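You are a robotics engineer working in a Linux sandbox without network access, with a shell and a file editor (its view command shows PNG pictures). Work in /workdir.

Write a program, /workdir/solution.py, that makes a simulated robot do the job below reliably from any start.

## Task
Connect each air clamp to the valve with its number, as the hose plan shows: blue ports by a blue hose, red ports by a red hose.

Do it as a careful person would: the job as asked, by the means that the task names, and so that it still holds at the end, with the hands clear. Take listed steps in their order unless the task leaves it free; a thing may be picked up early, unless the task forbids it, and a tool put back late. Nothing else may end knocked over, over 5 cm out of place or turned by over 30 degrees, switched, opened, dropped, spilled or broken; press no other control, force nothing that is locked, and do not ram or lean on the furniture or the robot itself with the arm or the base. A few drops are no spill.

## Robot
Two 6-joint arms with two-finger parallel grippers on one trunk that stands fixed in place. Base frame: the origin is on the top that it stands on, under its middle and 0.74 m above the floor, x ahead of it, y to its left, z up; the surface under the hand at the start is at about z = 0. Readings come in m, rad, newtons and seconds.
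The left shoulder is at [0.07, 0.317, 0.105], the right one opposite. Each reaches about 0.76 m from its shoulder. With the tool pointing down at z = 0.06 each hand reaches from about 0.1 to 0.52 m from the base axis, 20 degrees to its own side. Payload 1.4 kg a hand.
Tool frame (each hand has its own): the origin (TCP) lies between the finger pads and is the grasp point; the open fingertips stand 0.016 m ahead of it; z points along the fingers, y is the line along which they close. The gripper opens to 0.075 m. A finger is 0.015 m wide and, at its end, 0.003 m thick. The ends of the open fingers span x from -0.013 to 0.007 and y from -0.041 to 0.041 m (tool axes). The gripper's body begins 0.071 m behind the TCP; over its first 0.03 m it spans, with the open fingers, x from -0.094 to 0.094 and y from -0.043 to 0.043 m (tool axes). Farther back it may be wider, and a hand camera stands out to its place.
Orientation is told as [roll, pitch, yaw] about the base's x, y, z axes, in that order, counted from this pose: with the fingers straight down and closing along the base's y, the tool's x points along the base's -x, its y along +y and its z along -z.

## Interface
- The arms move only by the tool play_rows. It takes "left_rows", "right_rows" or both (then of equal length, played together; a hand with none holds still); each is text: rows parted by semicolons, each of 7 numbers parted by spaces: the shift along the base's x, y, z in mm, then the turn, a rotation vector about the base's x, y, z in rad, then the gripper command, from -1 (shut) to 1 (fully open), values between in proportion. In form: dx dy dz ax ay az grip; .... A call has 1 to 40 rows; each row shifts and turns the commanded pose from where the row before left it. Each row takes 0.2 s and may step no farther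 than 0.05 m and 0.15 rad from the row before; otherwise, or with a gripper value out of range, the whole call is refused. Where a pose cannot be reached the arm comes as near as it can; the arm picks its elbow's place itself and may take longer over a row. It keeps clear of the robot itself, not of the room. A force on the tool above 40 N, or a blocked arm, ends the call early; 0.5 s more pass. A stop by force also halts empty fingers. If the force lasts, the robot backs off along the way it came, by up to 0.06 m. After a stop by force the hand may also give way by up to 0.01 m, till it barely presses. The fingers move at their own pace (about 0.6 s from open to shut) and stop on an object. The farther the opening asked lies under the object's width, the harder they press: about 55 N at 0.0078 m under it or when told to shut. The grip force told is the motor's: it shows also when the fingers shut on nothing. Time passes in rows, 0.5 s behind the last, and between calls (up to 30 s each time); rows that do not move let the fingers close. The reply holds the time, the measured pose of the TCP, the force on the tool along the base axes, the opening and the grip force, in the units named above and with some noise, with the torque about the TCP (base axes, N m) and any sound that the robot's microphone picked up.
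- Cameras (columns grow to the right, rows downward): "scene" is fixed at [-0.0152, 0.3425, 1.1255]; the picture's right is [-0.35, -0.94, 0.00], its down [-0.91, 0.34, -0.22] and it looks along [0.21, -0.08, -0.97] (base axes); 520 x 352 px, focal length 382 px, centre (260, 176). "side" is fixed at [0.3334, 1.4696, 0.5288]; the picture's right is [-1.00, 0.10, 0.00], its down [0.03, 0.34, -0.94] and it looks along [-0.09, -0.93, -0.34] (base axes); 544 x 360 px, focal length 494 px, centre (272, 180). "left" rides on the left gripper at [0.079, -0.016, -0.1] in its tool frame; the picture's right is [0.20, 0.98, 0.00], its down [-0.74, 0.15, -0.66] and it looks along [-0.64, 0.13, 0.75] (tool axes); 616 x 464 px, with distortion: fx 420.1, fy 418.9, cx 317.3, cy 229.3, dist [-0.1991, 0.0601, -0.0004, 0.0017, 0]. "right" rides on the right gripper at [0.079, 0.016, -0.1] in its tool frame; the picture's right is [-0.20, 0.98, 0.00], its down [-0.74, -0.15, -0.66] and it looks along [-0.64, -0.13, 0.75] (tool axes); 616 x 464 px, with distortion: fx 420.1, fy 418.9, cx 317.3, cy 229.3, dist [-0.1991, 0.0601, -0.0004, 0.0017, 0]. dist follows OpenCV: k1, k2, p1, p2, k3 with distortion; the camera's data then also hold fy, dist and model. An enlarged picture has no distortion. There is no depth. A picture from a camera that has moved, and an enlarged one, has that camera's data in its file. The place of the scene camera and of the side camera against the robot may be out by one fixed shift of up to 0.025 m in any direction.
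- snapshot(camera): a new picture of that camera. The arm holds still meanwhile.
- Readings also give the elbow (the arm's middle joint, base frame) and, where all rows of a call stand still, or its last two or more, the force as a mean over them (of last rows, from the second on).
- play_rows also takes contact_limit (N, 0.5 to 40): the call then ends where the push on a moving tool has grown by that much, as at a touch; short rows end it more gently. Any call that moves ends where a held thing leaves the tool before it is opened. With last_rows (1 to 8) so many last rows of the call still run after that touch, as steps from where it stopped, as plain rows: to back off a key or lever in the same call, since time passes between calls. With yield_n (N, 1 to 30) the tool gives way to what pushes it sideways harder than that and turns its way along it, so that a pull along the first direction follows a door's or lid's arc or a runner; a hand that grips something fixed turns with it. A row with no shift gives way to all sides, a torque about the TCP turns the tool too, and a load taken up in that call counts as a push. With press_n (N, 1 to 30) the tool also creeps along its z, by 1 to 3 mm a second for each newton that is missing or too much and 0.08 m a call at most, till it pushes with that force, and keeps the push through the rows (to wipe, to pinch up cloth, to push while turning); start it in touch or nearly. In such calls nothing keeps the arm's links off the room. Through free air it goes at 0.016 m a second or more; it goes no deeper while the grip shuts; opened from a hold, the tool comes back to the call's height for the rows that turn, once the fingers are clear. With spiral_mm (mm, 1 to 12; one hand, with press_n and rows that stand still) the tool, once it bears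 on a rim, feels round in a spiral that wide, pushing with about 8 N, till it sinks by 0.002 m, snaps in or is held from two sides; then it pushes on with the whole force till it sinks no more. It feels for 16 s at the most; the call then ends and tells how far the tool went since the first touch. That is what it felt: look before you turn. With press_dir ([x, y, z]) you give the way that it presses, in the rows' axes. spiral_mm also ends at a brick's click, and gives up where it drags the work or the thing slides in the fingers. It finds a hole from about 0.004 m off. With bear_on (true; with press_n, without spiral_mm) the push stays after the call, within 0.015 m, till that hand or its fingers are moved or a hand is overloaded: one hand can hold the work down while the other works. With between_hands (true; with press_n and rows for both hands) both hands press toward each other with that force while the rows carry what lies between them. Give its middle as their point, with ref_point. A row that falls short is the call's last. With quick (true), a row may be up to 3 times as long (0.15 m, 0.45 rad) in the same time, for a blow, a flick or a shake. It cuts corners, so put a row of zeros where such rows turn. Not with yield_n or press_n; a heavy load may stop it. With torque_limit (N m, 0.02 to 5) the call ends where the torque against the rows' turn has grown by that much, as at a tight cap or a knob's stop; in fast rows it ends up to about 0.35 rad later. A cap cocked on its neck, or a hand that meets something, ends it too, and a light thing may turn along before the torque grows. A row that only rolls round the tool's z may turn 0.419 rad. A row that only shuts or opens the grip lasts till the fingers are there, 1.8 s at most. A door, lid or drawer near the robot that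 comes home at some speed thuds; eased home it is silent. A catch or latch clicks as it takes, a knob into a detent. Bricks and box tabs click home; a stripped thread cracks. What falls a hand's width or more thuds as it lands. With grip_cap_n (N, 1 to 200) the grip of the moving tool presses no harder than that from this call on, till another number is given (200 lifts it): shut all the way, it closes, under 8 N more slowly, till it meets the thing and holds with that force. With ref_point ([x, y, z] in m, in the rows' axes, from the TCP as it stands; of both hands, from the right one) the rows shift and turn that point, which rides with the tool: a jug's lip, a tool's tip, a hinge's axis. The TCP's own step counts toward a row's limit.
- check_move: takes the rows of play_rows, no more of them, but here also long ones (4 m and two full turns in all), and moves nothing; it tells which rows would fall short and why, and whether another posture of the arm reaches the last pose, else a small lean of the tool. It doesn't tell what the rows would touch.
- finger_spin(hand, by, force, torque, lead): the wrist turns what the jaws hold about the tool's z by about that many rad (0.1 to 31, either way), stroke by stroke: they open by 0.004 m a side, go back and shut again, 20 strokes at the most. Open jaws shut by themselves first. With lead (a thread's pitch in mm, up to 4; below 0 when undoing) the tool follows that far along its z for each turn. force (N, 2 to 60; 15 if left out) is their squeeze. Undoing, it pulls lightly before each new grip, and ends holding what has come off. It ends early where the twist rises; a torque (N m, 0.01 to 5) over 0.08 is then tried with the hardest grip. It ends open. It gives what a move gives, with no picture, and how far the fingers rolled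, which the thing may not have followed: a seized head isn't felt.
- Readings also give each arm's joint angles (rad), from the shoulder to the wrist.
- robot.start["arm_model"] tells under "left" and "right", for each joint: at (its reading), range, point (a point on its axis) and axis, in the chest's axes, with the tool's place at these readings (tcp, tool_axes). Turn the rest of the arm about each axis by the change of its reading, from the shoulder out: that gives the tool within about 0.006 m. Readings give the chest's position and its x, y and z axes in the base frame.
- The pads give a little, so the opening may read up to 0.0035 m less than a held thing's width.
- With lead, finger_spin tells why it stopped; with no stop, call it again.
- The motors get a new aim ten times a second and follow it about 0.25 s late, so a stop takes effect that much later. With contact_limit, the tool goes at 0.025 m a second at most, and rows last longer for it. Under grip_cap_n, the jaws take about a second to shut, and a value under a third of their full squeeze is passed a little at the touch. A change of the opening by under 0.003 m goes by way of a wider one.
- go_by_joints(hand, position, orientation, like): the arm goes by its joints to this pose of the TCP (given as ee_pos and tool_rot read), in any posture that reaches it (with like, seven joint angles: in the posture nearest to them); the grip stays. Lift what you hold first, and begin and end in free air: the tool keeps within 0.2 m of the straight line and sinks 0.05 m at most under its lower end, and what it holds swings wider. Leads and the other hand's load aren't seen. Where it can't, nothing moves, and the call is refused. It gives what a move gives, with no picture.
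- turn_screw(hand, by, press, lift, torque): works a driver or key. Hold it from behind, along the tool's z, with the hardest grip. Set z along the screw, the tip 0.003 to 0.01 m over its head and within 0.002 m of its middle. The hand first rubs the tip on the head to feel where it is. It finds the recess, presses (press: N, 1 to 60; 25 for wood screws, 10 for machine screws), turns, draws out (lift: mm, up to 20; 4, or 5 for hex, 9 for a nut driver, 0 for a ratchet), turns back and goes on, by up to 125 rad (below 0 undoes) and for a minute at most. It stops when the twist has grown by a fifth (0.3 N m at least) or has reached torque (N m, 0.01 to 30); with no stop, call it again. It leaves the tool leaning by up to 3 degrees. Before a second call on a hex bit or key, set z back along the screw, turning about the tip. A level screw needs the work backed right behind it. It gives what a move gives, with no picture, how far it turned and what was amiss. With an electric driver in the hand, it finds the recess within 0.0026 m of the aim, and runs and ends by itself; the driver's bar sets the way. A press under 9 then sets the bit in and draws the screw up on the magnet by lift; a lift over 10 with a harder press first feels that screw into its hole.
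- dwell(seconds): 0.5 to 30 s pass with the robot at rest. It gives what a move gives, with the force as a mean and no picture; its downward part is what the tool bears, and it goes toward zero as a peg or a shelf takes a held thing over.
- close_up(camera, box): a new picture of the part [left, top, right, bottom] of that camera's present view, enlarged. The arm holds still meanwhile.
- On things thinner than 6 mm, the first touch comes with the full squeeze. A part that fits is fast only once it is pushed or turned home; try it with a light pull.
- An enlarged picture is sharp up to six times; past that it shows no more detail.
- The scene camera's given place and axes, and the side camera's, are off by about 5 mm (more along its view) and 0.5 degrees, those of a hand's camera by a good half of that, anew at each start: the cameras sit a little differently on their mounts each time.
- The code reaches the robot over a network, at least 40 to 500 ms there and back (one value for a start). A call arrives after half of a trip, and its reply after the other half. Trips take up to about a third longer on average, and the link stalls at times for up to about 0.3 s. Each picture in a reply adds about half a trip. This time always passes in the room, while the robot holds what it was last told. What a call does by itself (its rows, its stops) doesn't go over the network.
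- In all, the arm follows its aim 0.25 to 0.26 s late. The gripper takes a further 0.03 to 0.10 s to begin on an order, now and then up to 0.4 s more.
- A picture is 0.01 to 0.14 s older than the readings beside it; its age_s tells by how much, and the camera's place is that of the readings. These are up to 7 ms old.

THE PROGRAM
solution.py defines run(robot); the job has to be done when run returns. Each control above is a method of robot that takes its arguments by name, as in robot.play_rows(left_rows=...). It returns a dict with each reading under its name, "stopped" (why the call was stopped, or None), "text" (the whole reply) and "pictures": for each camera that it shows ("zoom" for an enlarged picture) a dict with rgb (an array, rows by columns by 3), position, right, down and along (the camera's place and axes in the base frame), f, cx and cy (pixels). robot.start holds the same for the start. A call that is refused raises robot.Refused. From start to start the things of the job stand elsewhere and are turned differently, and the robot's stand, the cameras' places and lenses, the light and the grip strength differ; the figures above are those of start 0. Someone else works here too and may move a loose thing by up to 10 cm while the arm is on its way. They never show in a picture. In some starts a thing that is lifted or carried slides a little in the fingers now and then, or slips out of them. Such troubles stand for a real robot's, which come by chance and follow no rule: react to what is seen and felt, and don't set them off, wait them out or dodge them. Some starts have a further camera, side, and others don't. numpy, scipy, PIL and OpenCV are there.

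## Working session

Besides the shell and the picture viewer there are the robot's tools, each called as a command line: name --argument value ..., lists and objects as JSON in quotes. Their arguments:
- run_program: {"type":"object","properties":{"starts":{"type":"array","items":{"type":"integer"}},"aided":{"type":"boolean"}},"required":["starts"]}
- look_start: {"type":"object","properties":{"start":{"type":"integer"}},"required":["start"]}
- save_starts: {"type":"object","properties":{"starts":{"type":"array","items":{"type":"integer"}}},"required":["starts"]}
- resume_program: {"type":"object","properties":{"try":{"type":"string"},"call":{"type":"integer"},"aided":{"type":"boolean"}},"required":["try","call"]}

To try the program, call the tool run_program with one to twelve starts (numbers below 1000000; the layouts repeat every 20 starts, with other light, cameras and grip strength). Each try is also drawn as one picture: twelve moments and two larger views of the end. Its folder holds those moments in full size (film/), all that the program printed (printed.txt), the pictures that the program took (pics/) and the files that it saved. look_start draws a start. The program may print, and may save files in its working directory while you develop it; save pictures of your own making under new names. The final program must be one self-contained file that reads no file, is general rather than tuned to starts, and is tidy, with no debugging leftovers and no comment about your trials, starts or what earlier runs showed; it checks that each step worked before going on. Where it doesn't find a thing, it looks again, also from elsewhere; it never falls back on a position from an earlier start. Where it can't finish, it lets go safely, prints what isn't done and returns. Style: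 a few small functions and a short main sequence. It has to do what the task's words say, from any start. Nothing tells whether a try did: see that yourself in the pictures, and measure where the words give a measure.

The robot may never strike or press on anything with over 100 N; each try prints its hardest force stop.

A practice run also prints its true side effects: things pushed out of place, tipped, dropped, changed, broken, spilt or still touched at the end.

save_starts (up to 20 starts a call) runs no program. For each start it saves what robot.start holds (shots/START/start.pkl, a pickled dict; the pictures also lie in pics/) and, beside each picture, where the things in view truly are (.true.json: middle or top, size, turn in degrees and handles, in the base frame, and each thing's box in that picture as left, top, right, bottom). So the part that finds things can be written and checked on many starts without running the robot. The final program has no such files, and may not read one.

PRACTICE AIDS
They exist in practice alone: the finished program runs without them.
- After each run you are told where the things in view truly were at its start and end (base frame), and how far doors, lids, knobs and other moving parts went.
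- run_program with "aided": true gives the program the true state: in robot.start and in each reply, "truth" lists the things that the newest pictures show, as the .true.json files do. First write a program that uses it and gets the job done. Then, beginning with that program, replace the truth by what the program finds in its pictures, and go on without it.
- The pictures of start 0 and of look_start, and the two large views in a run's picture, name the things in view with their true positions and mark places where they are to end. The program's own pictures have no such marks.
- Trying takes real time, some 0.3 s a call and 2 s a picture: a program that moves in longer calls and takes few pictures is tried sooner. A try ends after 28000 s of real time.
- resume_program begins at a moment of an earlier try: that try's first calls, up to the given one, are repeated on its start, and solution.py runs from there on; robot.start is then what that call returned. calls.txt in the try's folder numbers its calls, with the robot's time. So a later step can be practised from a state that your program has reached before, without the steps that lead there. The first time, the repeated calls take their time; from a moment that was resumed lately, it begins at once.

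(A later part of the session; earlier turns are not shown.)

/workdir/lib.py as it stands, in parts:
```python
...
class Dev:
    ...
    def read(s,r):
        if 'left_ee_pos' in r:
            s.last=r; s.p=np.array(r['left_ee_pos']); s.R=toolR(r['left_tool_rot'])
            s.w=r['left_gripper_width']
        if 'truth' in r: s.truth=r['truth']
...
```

```bash
cd /workdir && cat src/d_steps.py src/z_main.py
```

```text
def ball(centre, radius):
    return centre + radius * np.r_[np.eye(3), -np.eye(3)]


def apart(a, b):
    return np.linalg.norm(a.centre - b.centre)


def side_of(key):
    return np.sign(2.5 - key[1])


def swivel(held):
    """The angle of a held plug against the fingers: positive with its tip on the camera's side."""
    return np.arctan2(held.axis[0], held.axis[2])


def tip_of(plug):
    return plug.centre + TIP * plug.axis


def loose_plugs(arm, view, middle, half, colour, least=0.63):
    """The plugs of this colour in the picture that stand in no port."""
    seated = [PORTS[key] + 0.016 * UP for key in arm.filled if key[2] == colour]
    return [plug for plug in spot_plugs(view, middle, half, colour, least)
            if all(np.linalg.norm(view.along_ray(plug.centre, place[2]) - place) > 0.012 for place in seated)]


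def survey(arm, key, first):
    """Looks over a port's side of the table from one place after another, at last also from aside. Gives the plugs of its colour seen so far."""
    side, arm.loose = side_of(key), []
    middles = sorted(np.c_[LOOKOUTS * [1, side], np.zeros(len(LOOKOUTS))], key=lambda place: np.linalg.norm(place - first))
    stations = [(middle, 0) for middle in middles[:4]] + [(np.array([x, side * 0.2, 0]), 0.7) for x in (0.03, -0.1)]
    for middle, slant in stations + [(middle, 0) for middle in middles[4:]]:
        view = arm.look_at(middle + arm.dice.normal(0, 0.01, 3), 0.35, way=unit(arm.dice.normal(0, 0.1, 3) - UP - side * slant * Y))
        dev.save("survey", view.rgb)  #D
        for plug in loose_plugs(arm, view, middle * [1, 1, 0], 0.25, "blue") + loose_plugs(arm, view, middle * [1, 1, 0], 0.25, "red"):
            if side * plug.centre[1] > -0.1 * (height(plug.centre) > 0) and all(apart(plug, other) > 0.012 + 0.01 * (plug.colour == other.colour) for other in arm.loose):
                arm.loose.append(plug)
        dev.log("survey", " ".join("%s(%.0f,%.0f,%.0f)%.0f" % (p.colour[0], *(p.centre * 1000), np.degrees(azimuth(p.axis))) for p in arm.loose))  #D
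        yield [plug for plug in arm.loose if plug.colour == key[2]]


def find_plugs(arm, key, spares):
    """The loose plugs of the hose for this port. The side's other hose of that colour is kept in spares for the nearer clamp."""
    kind, n, colour = key
    row = side_of(key) * 0.25 * Y
    spare = spares.setdefault((side_of(key), colour), row + np.outer([-0.04, 0], X) + {"blue": -0.2, "red": 0.18}[colour] * X)
    if n in (2, 3):
        first = spare.mean(0) if kind == "clamp" else row - 0.07 * X
        return next((plugs for plugs in survey(arm, key, first) if plugs), [])

    def mismatch(pair):
        a, b = pair
        return abs(apart(a, b) - 0.04) + 0.02 * np.linalg.norm(a.axis - b.axis) + 0.1 * np.linalg.norm(a.centre + b.centre - spare.sum(0))
    for plugs in survey(arm, key, row + 0.4 * spare.mean(0) * X):
        if len(plugs) >= (4 if kind == "clamp" else 3):
            pair = min(combinations(plugs, 2), key=mismatch)
            spare[:] = [plug.centre for plug in pair]
            return [plug for plug in plugs if all(plug is not other for other in pair)]
    return [plug for plug in plugs if np.linalg.norm(spare - plug.centre, axis=1).min() > 0.13]


def seat(R):
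    """How a plug that lies on the ground comes to sit between fingers that touch the ground beside it."""
    down = -R[..., 2, :]
    axis = unit(np.cross(Y, down))
    return Plug(None, UP * (((down @ CORNERS.T).max(-1) - NUT_R) / down[..., 2])[..., None] + 0.003 * axis, axis)


def gap_for(skew):
    """How wide the fingers open for a plug that lies askew by this angle."""
    return 2 * SLEEVE_R / np.cos(skew) + 0.015 * np.tan(np.abs(skew)) + 0.008


def grasp_pose(arm, plug, loath=0.1):
    """A pose that takes the plug by its sleeve, as well in line with it and leaning as far toward its tip as the hand can."""
    skews, leans, tilts = DEG * np.mgrid[-65:66:5, -47.5:33:5, -30:31:10].reshape(3, -1)
    R, error = attitude(azimuth(plug.axis) + skews, leans, tilts), np.clip(plug.centre[2] - height(plug.centre) - NUT_R, -0.005, 0.005) * UP
    p = plug.centre - error - np.einsum("nij,nj->ni", R, seat(R).centre) + 0.008 * np.sin(skews)[:, None] ** 2 * R[:, :, 0] * [1, 1, 0]
    cost = np.abs(skews) + 4 * skews ** 2 + 2 * np.abs(tilts) - 1.0 * leans + loath * Rotation.from_matrix(R @ arm.pose()[1].T).magnitude()
    cost += 10 * np.maximum(leans - dev.S.get("cap", 1), 0)  #D
    pose = arm.choose(p, R, cost, opening=gap_for(skews))
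    return pose and (pose[0] + error, pose[1])


def measure_lying(arm, plug):
    """Looks closely at a plug that lies in view."""
    view = arm.look(ball(plug.centre, 0.05))
    near = loose_plugs(arm, view, plug.centre, 0.045, plug.colour, 0.45)
    dev.dump("lying", (view.picture, view.eye, view.axes, plug, dev.S["truth"], arm.errors))  #D
    guess = min(near, key=lambda other: apart(other, plug), default=plug)
    guesses = [guess._replace(axis=unit(guess.axis * [1, 1, 0] + slope * UP)) for slope in (0, -0.6, 0.4)]
    plug, support = fit_plug(view, guesses, plug_outline, lambda c, a: np.c_[(c - guess.centre) / [0.01, 0.01, 0.003], a[:, 2] / 0.15])
    dev.log("lying", plug.centre * 1000, plug.axis, support, len(near), dev.truth(arm, plug))  #D
    if support < 0.35 and not near:
        raise Failed("the plug is not where it was")
    return plug if support > 0.35 else guess


def measure_held(arm, points=np.zeros((0, 3))):
    """Measures how the plug sits between the fingers. The picture also shows the points."""
    (p, R), (eye, axes), held = arm.pose(), arm.lens(), arm.held
    view, across = arm.look(np.r_[ball(p + R @ (held.centre + 0.005 * X), 0.03), points]), np.cross(Y, held.axis)
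    dev.dump("held", (view.picture, *arm.lens(), held, dev.S["truth"], arm.errors, arm.pose()))  #D
    for slides, changes in (([0], (0, -20, 20)), ((-0.007, 0.007), (0, -25, 25))):
        guesses = [Plug(held.colour, held.centre + slide * held.axis, turn(Y, change * DEG) @ held.axis) for slide in slides for change in changes]
        seen, support = fit_plug(View(view.picture, eye, axes), guesses, held_outline, lambda c, a: np.c_[
            (c - held.centre * [1, 0, 1]) / [0.005, 0.001, 0.005], (c - held.centre) @ across / 0.0005, a[:, 1] / 0.02])
        dev.log("held", seen.centre * 1000, "phi %.0f was %.0f" % (np.degrees(swivel(seen)), np.degrees(swivel(held))), "support", support, dev.truth(arm, seen, True))  #D
        if support > 0.3:
            arm.held = seen._replace(axis=held.axis if abs(swivel(seen) - swivel(held)) < 3 * DEG else seen.axis)
            return view
    raise Failed("the plug is not seen between the fingers")


def take(arm, colour, R):
    """Shuts the fingers on the plug that lies between them, lifts it and sees how it sits."""
    arm.grip(0)
    if not 0.011 < arm.width < 0.0165:
        raise Failed("the fingers did not close on the plug")
    arm.held = seat(R)._replace(colour=colour)
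    arm.shift(0.04 * unit(UP - R[2, 1] * R[:, 1]), step=0.02)
    measure_held(arm)


def hover(arm, plug):
    """Brings the open fingers over a lying plug and looks at it. Gives the plug and the pose that takes it."""
    pose, arm.opening = grasp_pose(arm, plug), 0.036
    for looks in range(3):
        if not pose:
            break
        p, R = pose
        above = p + (0.035 + 0.5 * (height(p, 0.035) - height(p))) * unit(UP - R[2, 1] * R[:, 1])
        arm.travel(above, R, level=0.1 if looks else 0.19)
        plug = measure_lying(arm, plug)
        pose = grasp_pose(arm, plug, 1.5)
        if pose and np.linalg.norm(pose[0] - p) < 0.025 and Rotation.from_matrix(pose[1] @ R.T).magnitude() < 16 * DEG:
            return plug, *pose
    raise Failed("the plug is out of reach")


def pick(arm, plug):
    """Takes a lying plug by its sleeve and lifts it. One that lies against an edge is first drawn away from it."""
    plug, p, R = hover(arm, plug)
    skew, across = np.arcsin(abs(plug.axis @ R[:, 1])), unit(R[:, 1] * [1, 1, 0])
    arm.grip(min(gap_for(skew), 0.075))
    arm.settle(p + 0.017 * unit(UP - R[2, 1] * R[:, 1]), R, contact_limit=15)
    arm.touch_down(p, R)
    dev.log("touch", (arm.pose()[0] - p) * 1000, arm.pose()[0][2] * 1000, "skew %.0f lean %.0f tilt %.0f" % (np.degrees(skew), *np.degrees(np.arcsin(R[2, :2]))))  #D
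    edges = [height(plug.centre + way * arm.opening / 2 * across, 0.006) for way in (1, -1)]
    if edges[0] != edges[1]:
        away = np.sign(edges[1] - edges[0]) * across
        arm.shift(0.012 * away - 0.002 * UP, step=0.004)
        p = p + 0.014 * away
        arm.touch_down(p, R)
        dev.log("raked", (arm.pose()[0] - p) * 1000)  #D
    if arm.pose()[0][2] > p[2] + 0.007:
        raise Failed("a finger could not get down beside the plug")
    take(arm, plug.colour, R)


def well_held(arm):
    """Whether the plug sits so between the fingers that it can be pushed into a port."""
    axis, offset = arm.held.axis, arm.held.centre - PAD
    return 35 * DEG < swivel(arm.held) < dev.PHI * DEG and -0.004 < offset @ axis < 0.012


def set_down(arm, key):
    """Lays the held plug flat on a free spot of the table where it can be taken well. Gives its place and its heading."""
    held, (here, axes) = arm.held, arm.pose()
    x, y, headings = np.mgrid[-0.2:0.15:0.02, 0.22:0.39:0.02, 0:2 * np.pi:10 * DEG].reshape(3, -1)
    spots, ways = np.c_[x, side_of(key) * y, np.full(len(x), NUT_R)], turn(UP, headings) @ X
    flat, leaning = attitude(headings, np.clip(93 * DEG - swivel(held), -40 * DEG, LEAN)), attitude(headings, LEAN)
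    cost = 12 * np.linalg.norm(spots - here, axis=1) + np.abs(wrap(headings - azimuth(axes @ held.axis)))
    cost += 100 * (height(spots + 0.02 * ways, 0.015) + height(spots - 0.02 * ways, 0.015))
    for other in arm.loose:
        cost += sum(60 * np.maximum(0.045 - np.linalg.norm(spots - back * ways - other.centre, axis=1), 0) for back in (0, 0.05, 0.1))
    if key[0] == "valve":
        cost += 50 * np.maximum(np.linalg.norm(spots - PORTS["clamp", key[1], key[2]], axis=1) - 0.26, 0)
    pose = arm.choose(spots - flat @ held.centre + 0.003 * UP, flat, cost + arm.strain(spots - leaning @ seat(leaning[0]).centre, leaning))
    if not pose:
        raise Failed("there is no room to set the plug down")
    p, R = pose
    arm.travel(p + 0.017 * UP, R, level=0.07 if abs(here[1]) > 0.2 else 0.18)
    arm.touch_down(p - 0.003 * UP, R)
    dev.log("set down", p * 1000, "h%.0f" % np.degrees(azimuth(R[:, 0])), (arm.pose()[0] - p) * 1000)  #D
    arm.grip(0.018)
    return (arm.pose()[0] + R @ held.centre) * [1, 1, 0] + NUT_R * UP, R


def reseat(arm, key):
    """Takes a better hold of the plug: it lies between the open fingers while they lean over."""
    colour = arm.held.colour
    spot, flat = set_down(arm, key)
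    attitudes = attitude(azimuth(flat[:, 0]), np.linspace(np.arcsin(flat[2, 0]), LEAN, 6))
    places = [spot - R @ seat(R).centre for R in attitudes]
    arm.follow([arm.posture(p + 0.004 * UP, R) for p, R in zip(places, attitudes)])
    arm.touch_down(places[-1], attitudes[-1])
    dev.log("reseat", (arm.pose()[0] - places[-1]) * 1000)  #D
    take(arm, colour, attitudes[-1])


def downward(R, slope):
    """A step down that also goes to the camera's side by slope."""
    return slope * unit(R[..., 0] * [1, 1, 0]) - UP


def tilt_of(held, R):
    return swivel(held) + np.arcsin(R[2, 0])


def upright(held, R):
    """The held plug after it has been swivelled between the fingers till it stands all but upright."""
    axis = -R[..., 2, :]
    return held._replace(centre=held.centre + (PAD - held.centre) @ held.axis * (held.axis - axis), axis=axis)


def port_attitude(arm, key, shunned):
    """The hand's attitude at a port: leaning so that the held plug stands as upright as there is room for."""
    headings, leans = DEG * np.mgrid[0:360:5, 20:61:2.5].reshape(2, -1)
    R, tilts = attitude(headings, -leans), swivel(arm.held) - leans
    p = PORTS[key] - DEPTH * UP - np.einsum("nij,nj->ni", R, tip_of(upright(arm.held, R)))
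    cost = 4 * np.abs(tilts - 4 * DEG) + 0.7 * np.abs(wrap(headings - HEADING[key[0]][key[1]] * DEG))
    cost += sum(2 * np.exp(-(wrap(headings - heading) / 0.4) ** 2) for heading in shunned)
    pose = arm.choose(p, R, np.where(arm.joints(p - 0.05 * R[:, :, 2], R)[1] > 0.03, cost, np.inf), 0.008)
    if not pose:
        raise Failed("the port is out of reach")
    return pose[1]


def standing(arm, key):
    """How high the plug in this port stands over its seat, and the share of its outline that the picture bears out."""
    view = arm.look(ball(PORTS[key] + 0.015 * UP, 0.03))
    port = fit_ring(view, key)[0]
    home = port + (TIP - DEPTH) * UP
    guesses = [Plug(key[2], home + rise * UP, -UP) for rise in (0, 0.006)]
    plug, support = fit_plug(view, guesses, held_outline if arm.held else plug_outline, lambda c, a: np.c_[(c - home) / [0.001, 0.001, 0.01], a[:, :2] / 0.07])
    dev.log("gap" if arm.held else "standing", key, (plug.centre - home) * 1000, support, dev.true_plug(arm, port))  #D
    return plug.centre[2] - home[2], support


def straighten(arm, R):
    """Swivels the plug, whose tip is caught in the port, upright between the loosened fingers."""
    held = upright(arm.held, R)
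    p = arm.pose()[0] + R @ (tip_of(arm.held) - tip_of(held))
    arm.grip(0, grip_cap_n=dev.S["soft"])
    arm.push(p, R, 8 * downward(R, 1.1))
    dev.log("pivot", (arm.pose()[0] - p) @ attitude(azimuth(R[:, 0])) * [1000, 1000, -1000], dev.true_plug(arm, p))  #D
    arm.grip(0, grip_cap_n=200)
    arm.push(arm.pose()[0], R, 8 * downward(R, 0.2))
    arm.held = held
    measure_held(arm)


def enter(arm, port, R):
    """Sets the plug's tip onto the port, presses lightly and stands the plug upright. Tells whether it went in."""
    p, slope = port - R @ tip_of(arm.held), np.tan(tilt_of(arm.held, R))
    arm.settle(p - 0.006 * downward(R, 0.12), R)
    arm.aim, arm.heard = arm.q, set()
    arm.off = lambda: (arm.pose()[0] + R @ tip_of(arm.held) - port) @ attitude(azimuth(R[:, 0])) * [1000, 1000, -1000]  #D
    dev.log("before", arm.off(), "tilt %.0f" % np.degrees(np.arccos(-(R @ arm.held.axis)[2])), "soft", dev.S["soft"])  #D
    arm.push(p + 0.002 * downward(R, 0.12), R, 0 * UP)
    dev.log("near", arm.off())  #D
    arm.push(arm.pose()[0], R, 5 * downward(R, 0.12))
    dev.log("caught", arm.off())  #D
    arm.push(arm.pose()[0], R, 8 * downward(R, slope), step=0.005)
    dev.log("press 9", arm.off(), dev.true_plug(arm, port))  #D
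    for _ in range(2):
        if tilt_of(arm.held, R) > 10 * DEG:
            straighten(arm, R)
            dev.log("straight", arm.off(), dev.true_plug(arm, port))  #D
    return (arm.pose()[0] + R @ tip_of(arm.held))[2] < port[2] - 0.0055 and tilt_of(arm.held, R) < 15 * DEG


def press_home(arm, key, R):
    """Pushes the entered plug home, harder and rocking it if it binds. Tells whether it clicked or is seen to be home."""
    tip = tip_of(arm.held)
    place = (arm.pose()[0] + R @ tip) * [1, 1, 0] + (TOP - DEPTH) * UP
    for force, rock, sway in ((16, 0, 0), (21, 0, 0), (24, -2, 0), (24, 2, 3), (24, 1, -3)):
        A = R @ turn(Y, rock * DEG) @ turn(np.cross(Y, arm.held.axis), sway * DEG)
        stopped = arm.push(place - A @ tip, A, force * downward(R, 0.2), step=0.005)["stopped"]
        dev.log("press", force, rock, sway, arm.off(), arm.heard, dev.true_plug(arm, PORTS[key]))  #D
        if stopped or "snap" in arm.heard or (arm.pose()[0] + A @ tip)[2] > TOP - 0.01:
            break
    if not stopped:
        arm.push(place - A @ tip, A, -4 * UP, step=0.02)
    if "snap" in arm.heard:
        return True
    gap, support = standing(arm, key)
    return gap < 0.0015 and support > 0.4


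def insert(arm, key):
    """Brings the held plug to its port, pushes it home and lets go. Tells whether its hold was good enough for that."""
    shunned, R, sweep = [], None, 0.04
    for ahead in (0.001, 0.001, 0, -0.001, 0.002, 0.001, -0.002, 0.003):
        if not well_held(arm):
            return False
        before, R = R, port_attitude(arm, key, shunned)
        p = PORTS[key] + 0.014 * UP - R @ tip_of(arm.held)
        if before is None or abs(wrap(azimuth(R[:, 0]) - azimuth(before[:, 0]))) > 0.3:
            arm.travel(p - sweep * R[:, 2] + (0.04 - sweep) * UP, R, level=LEVEL[key[0]])
        arm.settle(p, R)
        port, sight = fit_ring(measure_held(arm, ball(PORTS[key], 0.02)), key)
        dev.log("ring", key, "h%.0f b%.0f" % (np.degrees(azimuth(R[:, 0])), np.degrees(np.arcsin(R[2, 0]))), (port - PORTS[key]) * 1000, sight)  #D
        if sight < 0.4 and len(shunned) < 2:
            shunned.append(azimuth(R[:, 0]))
        elif well_held(arm):
            entered = enter(arm, (port if sight > 0.25 else PORTS[key]) + ahead * unit(R[:, 0] * [1, 1, 0]), R)
            if entered and press_home(arm, key, R):
                arm.filled.add(key)
                arm.grip(0.026)
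                arm.shift(-0.05 * R[:, 2], step=0.02)
                standing(arm, key)
                return True
            dev.log("MISSED")  #D
            arm.shift(0.03 * UP, step=0.01)
            measure_held(arm)
            if entered or ahead < 0:
                R, sweep = None, 0.02 - sweep
    raise Failed("the plug did not click in")


def connect(arm, key, spares):
    """Fetches a plug of the right hose and pushes it into this port."""
    dev.S["cap"] = np.random.default_rng([int(arm.errors[15] * 1e9) % 99999, dev.S["calls"]]).choice([17.5, 12.5, 7.5, 2.5]) * DEG; dev.S['soft'] = [7, 11][dev.S['calls'] % 2]  #D
    arm.grip(0.075)
    plugs = find_plugs(arm, key, spares)
    if not plugs:
        raise Failed("its plug was not found")
    plug = max(plugs, key=lambda plug: plug.centre[0] + bool(grasp_pose(arm, plug)))
    arm.loose = [other for other in arm.loose if other is not plug]
    pick(arm, plug)
    for _ in range(4):
        if insert(arm, key):
            return
        reseat(arm, key)
    raise Failed("its plug does not sit well between the fingers")


def let_go(arm, key):
    """Frees the hand after a failed step."""
    try:
        if arm.held:
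            set_down(arm, key)
    except Failed:
        pass
    arm.grip(0.03)
    arm.shift(0.04 * UP)


def run(robot):
    arm, spares = dev.resume(robot, Arm, calibrate)
    for key in [(kind, n, colour) for n, colour in HOSES for kind in ("clamp", "valve")]:
        for _ in range(5):
            if key not in arm.filled and dev.S['t'] < dev.TIME:
                dev.checkpoint(arm, spares, key)  #D
                try:
                    connect(arm, key, spares)
                except Failed as reason:
                    dev.log("FAILED", key, reason)  #D
                    dev.side(arm, True)  #D
                    let_go(arm, key)
        if key[0] == "valve":  #D
            dev.save("top", arm.look_at(np.array([0.02, 0.05 * side_of(key), 0.05]), 0.4).rgb)  #D
            dev.side(arm, True)  #D
        if key not in arm.filled or len(arm.filled) >= dev.LIMIT:
            break
    print("stopped at", key, len(arm.filled))
    dev.save("top", arm.look_at(np.array([0, 0.0, 0.05]), 0.42).rgb)  #D
    dev.judge(arm, PORTS)  #D
    dev.side(arm, True)  #D
```

```bash
cd /workdir && cat sm.py && python3 sm.py 034 | cut -c1-220 | head -200
```

```text
import sys,glob,re
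for run in sorted(glob.glob('/workdir/runs/%s*'%sys.argv[1])):
    try: L=[l for l in open(run+'/log.txt')]
    except: continue
    out=[];cur=None
    for l in L:
        w=l.split()
        if len(w)<3: continue
        if w[2]=='=====':
            k=re.findall(r"'(\w)\w+', (\d), '(\w)",l)[0]; k=''.join(k)
            if k!=cur: out.append(' '+k+'@'+w[0]+':'); cur=k
        elif not out: continue
        elif w[2]=='touch':
            sk=float(l.split('skew')[1].split()[0]); out[-1]+='p' if sk<20 else 'P'
        elif w[2]=='reseat': out[-1]+='r'
        elif w[2]=='MISSED': out[-1]+='m'
        elif w[2]=='press' and w[3]=='19' : out[-1]+='^'
        elif w[2]=='standing':
            z=float(re.findall(r'\[([^\]]*)\]',l)[0].split()[2]); out[-1]+='=' if z<2.5 else '=!%.0f'%z
        elif w[2]=='FAILED': out[-1]+='[%s]'%' '.join(l.split(')')[1].split()[-4:])
        if 'heard: ' in l and 'pop' in l: out[-1]+='<POP%s>'%w[0]
        if 'passed its limit' in l or 'blocked' in l: out[-1]+='<STOP%s>'%w[0]
        if 'thud' in l: out[-1]+='<thud>'
    print(run.split('/')[-1],L[-1].split()[1]+'s',''.join(out))
034_start100 1595.2s  c1r@12:prrrr[well between the fingers]p= v1r@97:pm= c1b@147:p<STOP183>m= v1b@207:<STOP218>[the hand met something][not where it was][not where it was][not where it was]pr= c2r@330:pr[close on the pl
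034_start101 477.5s  c1r@12:pr= v1r@46:Pr[seen between the fingers]pr= c1b@134:P[seen between the fingers]p= v1b@196:[is out of reach][is out of reach][is out of reach][is out of reach][is out of reach]
034_start102 632.8s  c1r@12:p= v1r@39:p= c1b@76:pr= v1b@117:prr[seen between the fingers]p= c2r@188:p[close on the plug]pr[close on the plug]p= v2r@254:Prrrr[well between the fingers]P[down beside the plug]Prrrr[close on
034_start103 1446.6s  c1r@12:p= v1r@46:p= c1b@82:pmm= v1b@164:p[close on the plug]<STOP187>[stopped on its way]<STOP201>[stopped on its way]p[down beside the plug]prm= c2r@289:prr[close on the plug]p= v2r@355:P[down besi
034_start104 367.9s  c1r@12:p= v1r@42:p= c1b@80:pm= v1b@136:[not where it was][not where it was][not where it was][not where it was][not where it was]
034_start105 688.7s  c1r@12:pr= v1r@54:p= c1b@92:p= v1b@126:pr= c2r@176:prr= v2r@227:Prrr[seen between the fingers]prrrr[well between the fingers]prrrr[well between the fingers]prrrr[well between the fingers]prrrr[well b
034_start106 552.5s  c1r@12:pm= v1r@52:p= c1b@85:prrmrr[well between the fingers]prrrr[well between the fingers]prrr[seen between the fingers][plug was not found][plug was not found]
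034_start107 2016.4s  c1r@12:p= v1r@40:p= c1b@75:prrmrr[seen between the fingers]prrrr[well between the fingers]prrrr[well between the fingers]prm= v1b@309:pr= c2r@352:prr= v2r@398:p= c2b@432:p= v2b@459:p= c4r@491:pr= v4
034_start108 1186.1s  c1r@12:p= v1r@45:p<thud>[out of the fingers]p= c1b@100:p= v1b@131:pr[seen between the fingers]p= c2r@193:pr= v2r@231:p= c2b@266:p= v2b@291:p= c4r@327:pr= v4r@364:prrrr[well between the fingers]p= c4
034_start109 1034.2s  c1r@12:p= v1r@50:p= c1b@84:p= v1b@115:[is out of reach]pr= c2r@180:p= v2r@208:p= c2b@244:p= v2b@272:Prrrr[well between the fingers]prrr= c4r@384:prr[seen between the fingers]p= v4r@463:pr= c4b@504:p
034_start110 290.3s  c1r@12:p= v1r@43:p= c1b@75:p= v1b@105:[is out of reach][is out of reach][is out of reach][is out of reach][is out of reach]
034_start111 631.4s  c1r@12:p= v1r@39:p= c1b@73:p= v1b@105:prr[seen between the fingers]prrrr[well between the fingers]prrrr[well between the fingers]p= c2r@294:prrr[seen between the fingers]p= v2r@366:P[close on the plu
```

```bash
cd /workdir && python3 pv.py 036 | cut -c1-220; cat pv.py; cat lg.sh; cat mont.py; cat views.py
```

```text
120 98 c1r t6 h-115 b-55 s0.91 g11 |9 1,-1,-8 T5 ^S OK
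121 188 c1r t9 h-115 b-53 s0.90 g11 |9 -0,-0,-6 T8 ^ ^S OK
123 101 v1r t17 h-145 b-55 s0.87 g11 |9 2,-0,-10 T17 |pv 3,-2,-7 φ52 s0.62 |st 2,-2,-18 T5 ^S OK
120 31 c1r t18 h-115 b-55 s0.90 g7 |9 1,-0,-7 T17 |pv 9,1,-13 FAIL
122 31 c1r t18 h-115 b-55 s0.88 g7 |9 1,0,-8 T16 FAIL
121 89 c1r t23 h-120 b-55 s0.76 g7 |9 5,7,-7 T29 |pv 9,8,-14 φ72 s0.11 φ101 s0.39 |st 37,18,-4 T49 |pv 1,2,-6 φ107 s0.43 |st 61,20,-2 T49 MISS
123 67 c1r t23 h-115 b-55 s0.88 g11 |9 2,-0,-7 T21 |pv 5,0,-8 φ50 s0.57 |st 3,0,-12 T7 ^S OK
125 33 c1r t23 h-115 b-55 s0.89 g7 |9 1,2,-7 T22 FAIL
123 30 c1r t28 h-115 b-55 s0.87 g7 |9 2,0,-7 T27 |pv 8,-0,-15 φ74 s0.13 φ78 s0.19 FAIL
124 33 c1r t28 h-115 b-55 s0.89 g7 |9 5,-1,-6 T27 FAIL
121 32 c1r t31 h-120 b-55 s0.83 g7 |9 2,1,-7 T30 |pv 10,0,-15 FAIL
121 143 c1r t36 h-115 b-55 s0.85 g11 |9 3,2,-6 T35 |pv 7,-0,-12 φ51 s0.34 |st 6,1,-11 T12 ^ ^ ^ ^ ^ MISS
import sys,glob,re,numpy as np
rows=[]
for run in sorted(glob.glob('/workdir/runs/%s*'%sys.argv[1])):
    cur=None
    for l in open(run+'/log.txt'):
        w=l.split()
        if len(w)<3: continue
        v=re.findall(r'\[([^\]]*)\]',l); t=re.findall(r'tilt (\d+)',l)
        f=lambda s:','.join('%.0f'%float(x) for x in s.split())
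        if w[2]=='=====': key=''.join(re.findall(r"'(\w)\w+', (\d), '(\w)",l)[0])
        if w[2]=='ring': ring=w[6]+' '+w[7]+' s'+w[-1]
        if w[2]=='before': cur=[int(t[0]),'%s %s %s t%s %s'%(run[-3:],w[0],key,t[0],ring+' g'+w[-1])]; rows.append(cur)
        elif cur is None: continue
        elif w[2]=='press' and w[3]=='9': cur[1]+=' |9 %s T%s'%(f(v[0]),t[0] if t else '')
        elif w[2]=='pivot': cur[1]+=' |pv %s'%f(v[0])
        elif w[2]=='held' and cur[1].split('|')[-1].startswith('pv'): cur[1]+=' φ%s s%s'%(l.split('phi')[1].split()[0],l.split('support')[1].split()[0])
        elif w[2]=='straight': cur[1]+=' |st %s T%s'%(f(v[0]),t[0] if t else '')
        elif w[2]=='press': cur[1]+=' ^'+('S' if 'snap' in l else '')
        elif w[2]=='MISSED': cur[1]+=' MISS'; cur=None
        elif w[2]=='standing': cur[1]+=' OK'; cur=None
        elif w[2]=='FAILED': cur[1]+=' FAIL'; cur=None
for r in sorted(rows)[::int(sys.argv[2]) if len(sys.argv)>2 else 1]: print(r[1])
#!/bin/bash
# lg.sh run : non-move log lines
grep -v '^ *[0-9]* *[0-9.]*    \. ' /workdir/runs/$1/log.txt | grep -v ' errors ' | cut -c1-${2:-200}
import sys,cv2,numpy as np
def mont(files,cols,scale=1.0,out='tmp/m.png',label=True):
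    ims=[]
    for f in files:
        im=cv2.imread(f) if isinstance(f,str) else f
        if im is None: continue
        im=cv2.resize(im,None,fx=scale,fy=scale,interpolation=cv2.INTER_CUBIC if scale>1 else cv2.INTER_AREA)
        if label and isinstance(f,str): cv2.putText(im,f[-28:],(3,14),0,0.45,(0,255,255),1)
        ims.append(im)
    h=max(i.shape[0] for i in ims); w=max(i.shape[1] for i in ims)
    rows=(len(ims)+cols-1)//cols
    M=np.zeros((rows*h,cols*w,3),np.uint8)
    for k,i in enumerate(ims):
        M[k//cols*h:k//cols*h+i.shape[0],k%cols*w:k%cols*w+i.shape[1]]=i
    cv2.imwrite(out,M)
if __name__=='__main__':
    mont(sys.argv[4:],int(sys.argv[2]),float(sys.argv[3]),sys.argv[1])
import sys,glob,pickle,json,cv2,numpy as np
import prog as P, dev
dev.S['offline']=True
def load(run):
    d=pickle.load(open(sorted(glob.glob(run+'/ck/*.pkl'))[0],'rb'))[0]
    arm=P.Arm.__new__(P.Arm); arm.__dict__.update(d)
    calls=[int(l.split()[0]) for l in open(run+'/calls.txt') if 'snapshot' in l or 'close_up' in l]
    pics=[f for f in sorted(glob.glob(run+'/pics/*.png'),key=lambda f:int(f.split('/')[-1].split('_')[0])) if not f.split('/')[-1].startswith('000_')]
    assert len(calls)==len(pics),(len(calls),len(pics))
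    return arm,dict(zip(calls,pics))
def view(arm,f):
    c=json.load(open(f[:-4]+'.json')); rgb=cv2.imread(f)[:,:,::-1]
    A=np.stack([c[k] for k in('right','down','along')],1); U,_,V=np.linalg.svd(A@arm.mount[1].T); R=U@V; p=np.array(c['position'])-R@arm.mount[0]
    q=arm.chain.joints(p,R); zoom='zoom' in f
    return arm.view(dict(c,rgb=cv2.GaussianBlur(rgb*arm.gain,(0,0),0.8 if zoom else 0.4)),q)
def filled_at(run,call):
    fs=[f for f in sorted(glob.glob(run+'/ck/*.pkl')) if int(f[-8:-4])<=call]
    return pickle.load(open(fs[-1],'rb'))[0]['filled']
```

View /workdir/start0/pics/000_scene.png

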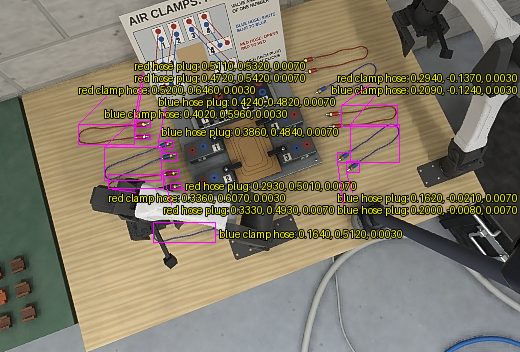

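```bash
cd /workdir && python3 sm.py 034 | fold -w 230; ls runs/034_start107 runs/034_start107/dbg | head -40
```

```text
034_start100 1595.2s  c1r@12:prrrr[well between the fingers]p= v1r@97:pm= c1b@147:p<STOP183>m= v1b@207:<STOP218>[the hand met something][not where it was][not where it was][not where it was]pr= c2r@330:pr[close on the plug]p= v2r@
388:P[down beside the plug]Pr[seen between the fingers]Prr[seen between the fingers]Pr= c2b@502:p= v2b@536:[plug was not found][plug was not found][plug was not found]prr[close on the plug]p= c4r@668:pr[close on the plug]p= v4r@72
4:pr= c4b@766:pr<STOP803>mrrr[well between the fingers]pr= v4b@904:P[down beside the plug]Prrrr[well between the fingers]Pr[close on the plug]Pr[close on the plug]Prrrr[close on the plug]
034_start101 477.5s  c1r@12:pr= v1r@46:Pr[seen between the fingers]pr= c1b@134:P[seen between the fingers]p= v1b@196:[is out of reach][is out of reach][is out of reach][is out of reach][is out of reach]
034_start102 632.8s  c1r@12:p= v1r@39:p= c1b@76:pr= v1b@117:prr[seen between the fingers]p= c2r@188:p[close on the plug]pr[close on the plug]p= v2r@254:Prrrr[well between the fingers]P[down beside the plug]Prrrr[close on the plug]
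Prrr[close on the plug]P[down beside the plug]
034_start103 1446.6s  c1r@12:p= v1r@46:p= c1b@82:pmm= v1b@164:p[close on the plug]<STOP187>[stopped on its way]<STOP201>[stopped on its way]p[down beside the plug]prm= c2r@289:prr[close on the plug]p= v2r@355:P[down beside the plu
g]prr= c2b@426:pm= v2b@468:P= c4r@503:pr[close on the plug]p= v4r@559:p= c4b@594:pr= v4b@644:Prrrr[well between the fingers]Prrrr[well between the fingers]Prrrr[well between the fingers]P= c3r@840:pr= v3r@887:p= c3b@922:prrrr[well
 between the fingers]p= v3b@1004:pm=
034_start104 367.9s  c1r@12:p= v1r@42:p= c1b@80:pm= v1b@136:[not where it was][not where it was][not where it was][not where it was][not where it was]
034_start105 688.7s  c1r@12:pr= v1r@54:p= c1b@92:p= v1b@126:pr= c2r@176:prr= v2r@227:Prrr[seen between the fingers]prrrr[well between the fingers]prrrr[well between the fingers]prrrr[well between the fingers]prrrr[well between the
 fingers]
034_start106 552.5s  c1r@12:pm= v1r@52:p= c1b@85:prrmrr[well between the fingers]prrrr[well between the fingers]prrr[seen between the fingers][plug was not found][plug was not found]
034_start107 2016.4s  c1r@12:p= v1r@40:p= c1b@75:prrmrr[seen between the fingers]prrrr[well between the fingers]prrrr[well between the fingers]prm= v1b@309:pr= c2r@352:prr= v2r@398:p= c2b@432:p= v2b@459:p= c4r@491:pr= v4r@527:pr= 
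c4b@571:pr= v4b@608:Prrr[seen between the fingers]Prrrr[well between the fingers]Prrrr[well between the fingers]Prrrr[well between the fingers]Prrr= c3r@865:pr[close on the plug]p= v3r@917:Prrrr[well between the fingers]Pr[out of 
the fingers]p[close on the plug]p[close on the plug]p[close on the plug]
034_start108 1186.1s  c1r@12:p= v1r@45:p<thud>[out of the fingers]p= c1b@100:p= v1b@131:pr[seen between the fingers]p= c2r@193:pr= v2r@231:p= c2b@266:p= v2b@291:p= c4r@327:pr= v4r@364:prrrr[well between the fingers]p= c4b@455:prm<
STOP513>= v4b@520:Prr[close on the plug]Prrrr[well between the fingers]Prrrr[close on the plug]Pr[close on the plug]Pr[close on the plug]
034_start109 1034.2s  c1r@12:p= v1r@50:p= c1b@84:p= v1b@115:[is out of reach]pr= c2r@180:p= v2r@208:p= c2b@244:p= v2b@272:Prrrr[well between the fingers]prrr= c4r@384:prr[seen between the fingers]p= v4r@463:pr= c4b@504:pr[close on
 the plug]pr= v4b@568:[not where it was][not where it was][not where it was][not where it was][not where it was]
034_start110 290.3s  c1r@12:p= v1r@43:p= c1b@75:p= v1b@105:[is out of reach][is out of reach][is out of reach][is out of reach][is out of reach]
034_start111 631.4s  c1r@12:p= v1r@39:p= c1b@73:p= v1b@105:prr[seen between the fingers]prrrr[well between the fingers]prrrr[well between the fingers]p= c2r@294:prrr[seen between the fingers]p= v2r@366:P[close on the plug]p[close 
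on the plug]P[close on the plug]p[close on the plug]P[close on the plug]
runs/034_start107:
calls.txt
ck
dbg
film
film.png
log.txt
moves.txt
pics
printed.txt
solution.py

runs/034_start107/dbg:
0015_survey.jpg
0017_fit.jpg
0017_lying.pkl
0022_fit.jpg
0022_held.pkl
0027_fit.jpg
0027_held.pkl
0027_ring.jpg
0039_fit.jpg
0039_ring.jpg
0043_survey.jpg
0045_fit.jpg
0045_lying.pkl
0052_fit.jpg
0052_held.pkl
0056_fit.jpg
0056_held.pkl
0056_ring.jpg
0070_fit.jpg
0070_ring.jpg
0073_top.jpg
0074_sideW.jpg
0075_sceneW.jpg
0078_survey.jpg
0080_survey.jpg
0082_fit.jpg
0082_lying.pkl
```

```bash
cd /workdir && cat > t20.py <<'EOF'
import sys,glob,re,numpy as np
from collections import defaultdict
D=defaultdict(list)
for pat in sys.argv[1:]:
  for run in sorted(glob.glob('/workdir/runs/%s*'%pat)):
    try: L=open(run+'/log.txt').read().split('\n')
    except: continue
    seen=set(); key=None
    for l in L:
        w=l.split()
        if len(w)<3: continue
        if w[2]=='=====': key=''.join(re.findall(r"'(\w)\w+', (\d), '(\w)",l)[0])
        if w[2]=='lying' and key and key not in seen:
            seen.add(key); v=re.findall(r'\[([^\]]*)\]',l); c=np.array(v[0].split(),float); a=np.array(v[1].split(),float)
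            D[key].append('%s(%.0f,%.0f,%.0f)%.0f'%(run[-3:],*c,np.degrees(np.arctan2(a[1],a[0]))))
        if w[2]=='FAILED' and key not in seen: seen.add(key); D[key].append(run[-3:]+'X')
for k in D: print(k,' '.join(D[k]))
EOF
python3 t20.py 034 | fold -w 240; cat runs/034_start100/log.txt | grep -n 'survey' | head -5
```

```text
c1r 100(-23,249,7)-101 101(-15,266,8)-123 102(-24,285,8)-61 103(-45,296,10)-92 104(-28,277,7)-62 105(-23,294,9)-98 106(-23,265,6)-87 107(-11,307,8)-84 108(-7,290,9)-80 109(-41,284,9)-72 110(-54,243,8)-91 111(-30,291,10)-89
v1r 100(-80,229,5)-174 101(-171,206,7)-171 102(-64,229,7)-165 103(-84,275,8)171 104(-67,213,6)-157 105(-73,259,8)175 106(-99,210,5)-164 107(-59,270,6)169 108(-59,249,8)-177 109(-77,244,8)-175 110(-90,230,7)-167 111(-77,264,7)174
c1b 100(68,239,7)-87 101(198,234,6)41 102(72,274,8)-92 103(74,268,10)-75 104(73,261,7)-81 105(76,260,9)-77 106(60,269,6)-86 107(71,276,9)-91 108(81,245,9)-90 109(41,303,9)-82 110(59,300,9)-69 111(55,279,9)-77
v1b 100(11,204,6)-178 101(22,248,8)120 102(-11,218,6)177 103(-3,206,10)170 104X 105(-8,206,8)-163 107(-1,202,11)-169 108(-5,204,7)-168 109(-4,251,7)148 110(-20,218,9)177 111(-15,226,7)176
c2r 100(157,284,10)-101 102(196,314,9)-80 103(216,261,9)-88 105(202,258,10)-108 107(162,307,7)-75 108(219,273,12)-96 109(132,274,9)-70 111(200,276,10)-80
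v2r 100(-33,203,9)1 102(48,229,7)11 103(-28,206,8)-1 105(-7,223,7)12 107(5,233,6)1 108(28,209,7)-10 109(32,217,7)-8 111(-25,201,7)8
c2b 100(-188,158,7)-98 103(-167,264,10)-57 107(-201,243,8)-85 108(-127,244,9)-123 109(-247,186,9)-126
v2b 100X 103(-202,203,9)-171 107(-232,222,7)-177 108(-164,254,8)168 109(-200,150,8)-159
c4r 100(-19,-288,6)74 103(-19,-285,9)84 107(-45,-240,8)97 108(-12,-244,9)88 109(-7,-252,10)104
v4r 100(-59,-233,6)164 103(-64,-240,7)170 107(-87,-222,5)168 108(-64,-212,8)155 109(-46,-224,9)151
c4b 100(69,-282,9)100 103(60,-271,10)91 107(73,-298,11)94 108(75,-276,10)84 109(77,-270,12)112
v4b 100(21,-208,7)-14 103(18,-215,12)-18 107(44,-241,9)-23 108(38,-228,9)-22 109X
c3r 103(179,-258,12)97 107(188,-285,11)90
v3r 103(65,-225,8)6 107(-11,-210,9)1
c3b 103(-150,-271,9)96
v3b 103(-184,-239,9)-170
17:  15   35.2 survey b(69,241,8)-85 b(31,243,8)-92 r(158,291,8)-86 r(120,301,8)-103
19:  17   38.0 survey b(69,241,8)-85 b(31,243,8)-92 r(158,291,8)-86 r(120,301,8)-103 r(-21,253,8)-100 r(-60,262,8)-104
84:  71  116.6 survey b(70,241,8)-84 b(32,243,8)-92 r(158,291,8)-87 r(120,300,8)-101
86:  73  119.4 survey b(70,241,8)-84 b(32,243,8)-92 r(158,291,8)-87 r(120,300,8)-101 r(-14,240,8)-85 r(-72,245,8)-101
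118: 100  156.2 survey b(70,241,8)-86 r(159,291,8)-87 r(120,301,8)-103
```

```bash
cd /workdir && for s in 101 104 110 100; do ls runs/034_start$s/dbg | grep -E 'survey|sideW|sceneW' | tr '\n' ' ' | cut -c1-600; echo; done
```

```text
0015_survey.jpg 0049_survey.jpg 0051_survey.jpg 0053_survey.jpg 0055_survey.jpg 0057_survey.jpg 0059_survey.jpg 0079_sideW.jpg 0080_sceneW.jpg 0090_survey.jpg 0133_sideW.jpg 0134_sceneW.jpg 0137_survey.jpg 0139_survey.jpg 0141_survey.jpg 0143_survey.jpg 0144_survey.jpg 0146_survey.jpg 0157_sideW.jpg 0158_sceneW.jpg 0168_survey.jpg 0199_survey.jpg 0201_survey.jpg 0210_sideW.jpg 0211_sceneW.jpg 0216_survey.jpg 0225_sideW.jpg 0226_sceneW.jpg 0231_survey.jpg 0240_sideW.jpg 0241_sceneW.jpg 0246_survey.jpg 0255_sideW.jpg 0256_sceneW.jpg 0261_survey.jpg 0270_sideW.jpg 0271_sceneW.jpg 0276_sideW.jpg 0

0015_survey.jpg 0017_survey.jpg 0045_survey.jpg 0047_survey.jpg 0079_sideW.jpg 0080_sceneW.jpg 0083_survey.jpg 0085_survey.jpg 0139_survey.jpg 0141_survey.jpg 0143_survey.jpg 0144_survey.jpg 0146_survey.jpg 0148_survey.jpg 0150_survey.jpg 0153_sideW.jpg 0154_sceneW.jpg 0159_survey.jpg 0161_survey.jpg 0163_survey.jpg 0164_survey.jpg 0166_survey.jpg 0168_survey.jpg 0170_survey.jpg 0173_sideW.jpg 0174_sceneW.jpg 0179_survey.jpg 0181_survey.jpg 0183_survey.jpg 0184_survey.jpg 0186_survey.jpg 0188_survey.jpg 0190_survey.jpg 0193_sideW.jpg 0194_sceneW.jpg 0199_survey.jpg 0201_survey.jpg 0203_survey.

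0015_survey.jpg 0017_survey.jpg 0046_survey.jpg 0048_survey.jpg 0074_sideW.jpg 0075_sceneW.jpg 0078_survey.jpg 0080_survey.jpg 0108_survey.jpg 0117_sideW.jpg 0118_sceneW.jpg 0123_survey.jpg 0132_sideW.jpg 0133_sceneW.jpg 0138_survey.jpg 0147_sideW.jpg 0148_sceneW.jpg 0153_survey.jpg 0162_sideW.jpg 0163_sceneW.jpg 0168_survey.jpg 0177_sideW.jpg 0178_sceneW.jpg 0182_sideW.jpg 0183_sceneW.jpg 0185_sideW.jpg 0186_sceneW.jpg 

0015_survey.jpg 0017_survey.jpg 0062_sideW.jpg 0063_sceneW.jpg 0071_survey.jpg 0073_survey.jpg 0100_survey.jpg 0102_survey.jpg 0146_sideW.jpg 0147_sceneW.jpg 0150_survey.jpg 0152_survey.jpg 0154_survey.jpg 0210_survey.jpg 0212_survey.jpg 0214_survey.jpg 0219_sideW.jpg 0220_sceneW.jpg 0225_survey.jpg 0227_survey.jpg 0229_survey.jpg 0231_survey.jpg 0232_survey.jpg 0234_survey.jpg 0236_survey.jpg 0239_sideW.jpg 0240_sceneW.jpg 0245_survey.jpg 0247_survey.jpg 0249_survey.jpg 0251_survey.jpg 0252_survey.jpg 0254_survey.jpg 0256_survey.jpg 0259_sideW.jpg 0260_sceneW.jpg 0265_survey.jpg 0267_survey.j
```

```bash
cd /workdir && python3 mont.py tmp/m.png 3 1.0 runs/034_start101/dbg/0201_survey.jpg runs/034_start101/dbg/0246_survey.jpg runs/034_start104/dbg/0139_survey.jpg runs/034_start110/dbg/0108_survey.jpg runs/034_start100/dbg/0210_survey.jpg runs/034_start107/dbg/0073_top.jpg; ./lg.sh 034_start110 200 | sed -n '/valve., 1, .blue/,$p' | head -20; ./lg.sh 034_start104 200 | sed -n '/valve., 1, .blue/,$p' | head -14;  ./lg.sh 034_start101 200 | sed -n '/valve., 1, .blue/,$p' | head -14
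```

```text
 105  152.2 ===== ('valve', 1, 'blue')
 108  158.8 survey b(-18,218,8)174 b(-216,251,8)-82 b(-176,256,8)-81
 110  166.3 lying [-19.5 218.1   8.7] [-1.    0.05  0.05] 0.84 TRUE [0.331, 0.465, 0.007] yaw -93.0 tilt 90 | true-mine [ 1.21 -7.8  -9.25] mine 87/93
 112  170.0 lying [-20.6 218.    6.5] [-1.    0.06  0.02] 0.87 TRUE [0.331, 0.465, 0.007] yaw -93.0 tilt 90 | true-mine [ 2.39 -7.72 -6.89] mine 87/91
 114  173.9 lying [-19.4 218.3   8.5] [-1.    0.05  0.04] 0.84 TRUE [0.331, 0.465, 0.007] yaw -93.0 tilt 90 | true-mine [ 1.17 -7.97 -9.02] mine 87/92
 116  178.1 lying [-19.7 218.4   5.3] [-1.    0.06  0.  ] 0.88 TRUE [0.331, 0.465, 0.007] yaw -93.0 tilt 90 | true-mine [ 1.47 -8.17 -5.55] mine 86/90
 116  178.1 FAILED ('valve', 1, 'blue') the plug is out of reach
 120  180.9 ===== ('valve', 1, 'blue')
 123  187.8 survey b(-18,218,8)174 b(-217,251,8)-83 b(-177,256,8)-81
 125  195.7 lying [-20.2 217.8   5.9] [-1.    0.06  0.02] 0.89 TRUE [0.331, 0.465, 0.007] yaw -93.0 tilt 90 | true-mine [ 1.96 -7.46 -6.35] mine 87/91
 127  199.5 lying [-19.1 218.    8.5] [-1.    0.06  0.04] 0.84 TRUE [0.331, 0.465, 0.007] yaw -93.0 tilt 90 | true-mine [ 0.89 -7.67 -9.07] mine 87/92
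 129  203.4 lying [-19.7 217.5   5.9] [-1.    0.06  0.02] 0.89 TRUE [0.331, 0.465, 0.007] yaw -93.0 tilt 90 | true-mine [ 1.42 -7.18 -6.31] mine 87/91
 131  207.5 lying [-19.3 218.1   8.8] [-1.    0.06  0.04] 0.84 TRUE [0.331, 0.465, 0.007] yaw -93.0 tilt 90 | true-mine [ 1.02 -7.8  -9.35] mine 87/92
 131  207.5 FAILED ('valve', 1, 'blue') the plug is out of reach
 135  211.5 ===== ('valve', 1, 'blue')
 138  216.6 survey b(-19,218,8)179 b(-215,250,8)-83 b(-176,255,8)-82
 140  222.8 lying [-20.2 218.    5.8] [-1.    0.05  0.02] 0.89 TRUE [0.331, 0.465, 0.007] yaw -93.0 tilt 90 | true-mine [ 2.   -7.7  -6.25] mine 87/91
 142  226.7 lying [-18.9 217.6   8.4] [-1.    0.06  0.04] 0.85 TRUE [0.331, 0.465, 0.007] yaw -93.0 tilt 90 | true-mine [ 0.64 -7.35 -8.95] mine 87/92
 144  230.6 lying [-20.1 218.1   5.9] [-1.    0.05  0.02] 0.90 TRUE [0.331, 0.465, 0.007] yaw -93.0 tilt 90 | true-mine [ 1.85 -7.76 -6.35] mine 87/91
 146  234.5 lying [-19.2 217.3   8.4] [-1.    0.06  0.04] 0.86 TRUE [0.331, 0.465, 0.007] yaw -93.0 tilt 90 | true-mine [ 0.97 -7.01 -9.  ] mine 87/93
 136  182.5 ===== ('valve', 1, 'blue')
 139  189.9 survey b(-261,198,8)-67 b(-223,212,8)-67
 141  192.9 survey b(-261,198,8)-67 b(-223,212,8)-67
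 143  196.1 survey b(-261,198,8)-67 b(-223,212,8)-67
 144  196.1 survey b(-261,198,8)-67 b(-223,212,8)-67
 146  201.3 survey b(-261,198,8)-67 b(-223,212,8)-67
 148  204.9 survey b(-261,198,8)-67 b(-223,212,8)-67 r(145,288,8)-84 r(185,293,8)-84
 150  207.8 survey b(-261,198,8)-67 b(-223,212,8)-67 r(145,288,8)-84 r(185,293,8)-84 b(16,200,8)155
 152  215.7 FAILED ('valve', 1, 'blue') the plug is not where it was
 156  218.1 ===== ('valve', 1, 'blue')
 159  225.5 survey b(-261,198,8)-66 b(-224,212,8)-67
 161  228.5 survey b(-261,198,8)-66 b(-224,212,8)-67
 163  231.8 survey b(-261,198,8)-66 b(-224,212,8)-67
 164  231.8 survey b(-261,198,8)-66 b(-224,212,8)-67
 196  323.9 ===== ('valve', 1, 'blue')
 199  331.5 survey b(-167,267,8)-99 b(-206,276,8)-99
 201  334.9 survey b(-167,267,8)-99 b(-206,276,8)-99 b(22,246,8)119 r(130,285,8)-106
 203  344.5 lying [ 21.5 247.7   7.5] [-0.5   0.87  0.04] 0.79 TRUE [0.374, 0.499, 0.007] yaw 31.0 tilt 89 | true-mine [-11.7  -9.1  -5. ] mine 30/92
 205  349.3 lying [ 20.8 249.5   9.1] [-0.5   0.87  0.03] 0.81 TRUE [0.374, 0.499, 0.007] yaw 31.0 tilt 89 | true-mine [-10.9 -10.9  -6.6] mine 30/92
 207  354.1 lying [ 21.4 248.2   7.9] [-0.5   0.87  0.03] 0.81 TRUE [0.374, 0.499, 0.007] yaw 31.0 tilt 89 | true-mine [-11.6  -9.6  -5.4] mine 30/92
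 209  358.4 lying [ 20.4 249.7   8.7] [-0.5   0.87  0.03] 0.80 TRUE [0.374, 0.499, 0.007] yaw 31.0 tilt 89 | true-mine [-10.6 -11.1  -6.2] mine 30/92
 209  358.4 FAILED ('valve', 1, 'blue') the plug is out of reach
 213  362.6 ===== ('valve', 1, 'blue')
 216  367.3 survey b(19,244,8)120 b(-169,266,8)-102 b(-208,275,8)-102
 218  372.8 lying [ 20.2 249.1   7.2] [-0.51  0.86  0.04] 0.80 TRUE [0.374, 0.499, 0.007] yaw 31.0 tilt 89 | true-mine [-10.3 -10.4  -4.7] mine 31/92
 220  377.0 lying [ 20.  249.5   8.1] [-0.5   0.87  0.03] 0.81 TRUE [0.374, 0.499, 0.007] yaw 31.0 tilt 89 | true-mine [-10.2 -10.8  -5.6] mine 30/92
 222  381.1 lying [ 20.5 249.5   7.3] [-0.5   0.86  0.04] 0.76 TRUE [0.374, 0.499, 0.007] yaw 31.0 tilt 89 | true-mine [-10.6 -10.9  -4.9] mine 30/92
 224  385.6 lying [ 19.  250.9   9.2] [-0.5   0.86  0.04] 0.82 TRUE [0.374, 0.499, 0.007] yaw 31.0 tilt 89 | true-mine [ -9.1 -12.3  -6.7] mine 30/92
```

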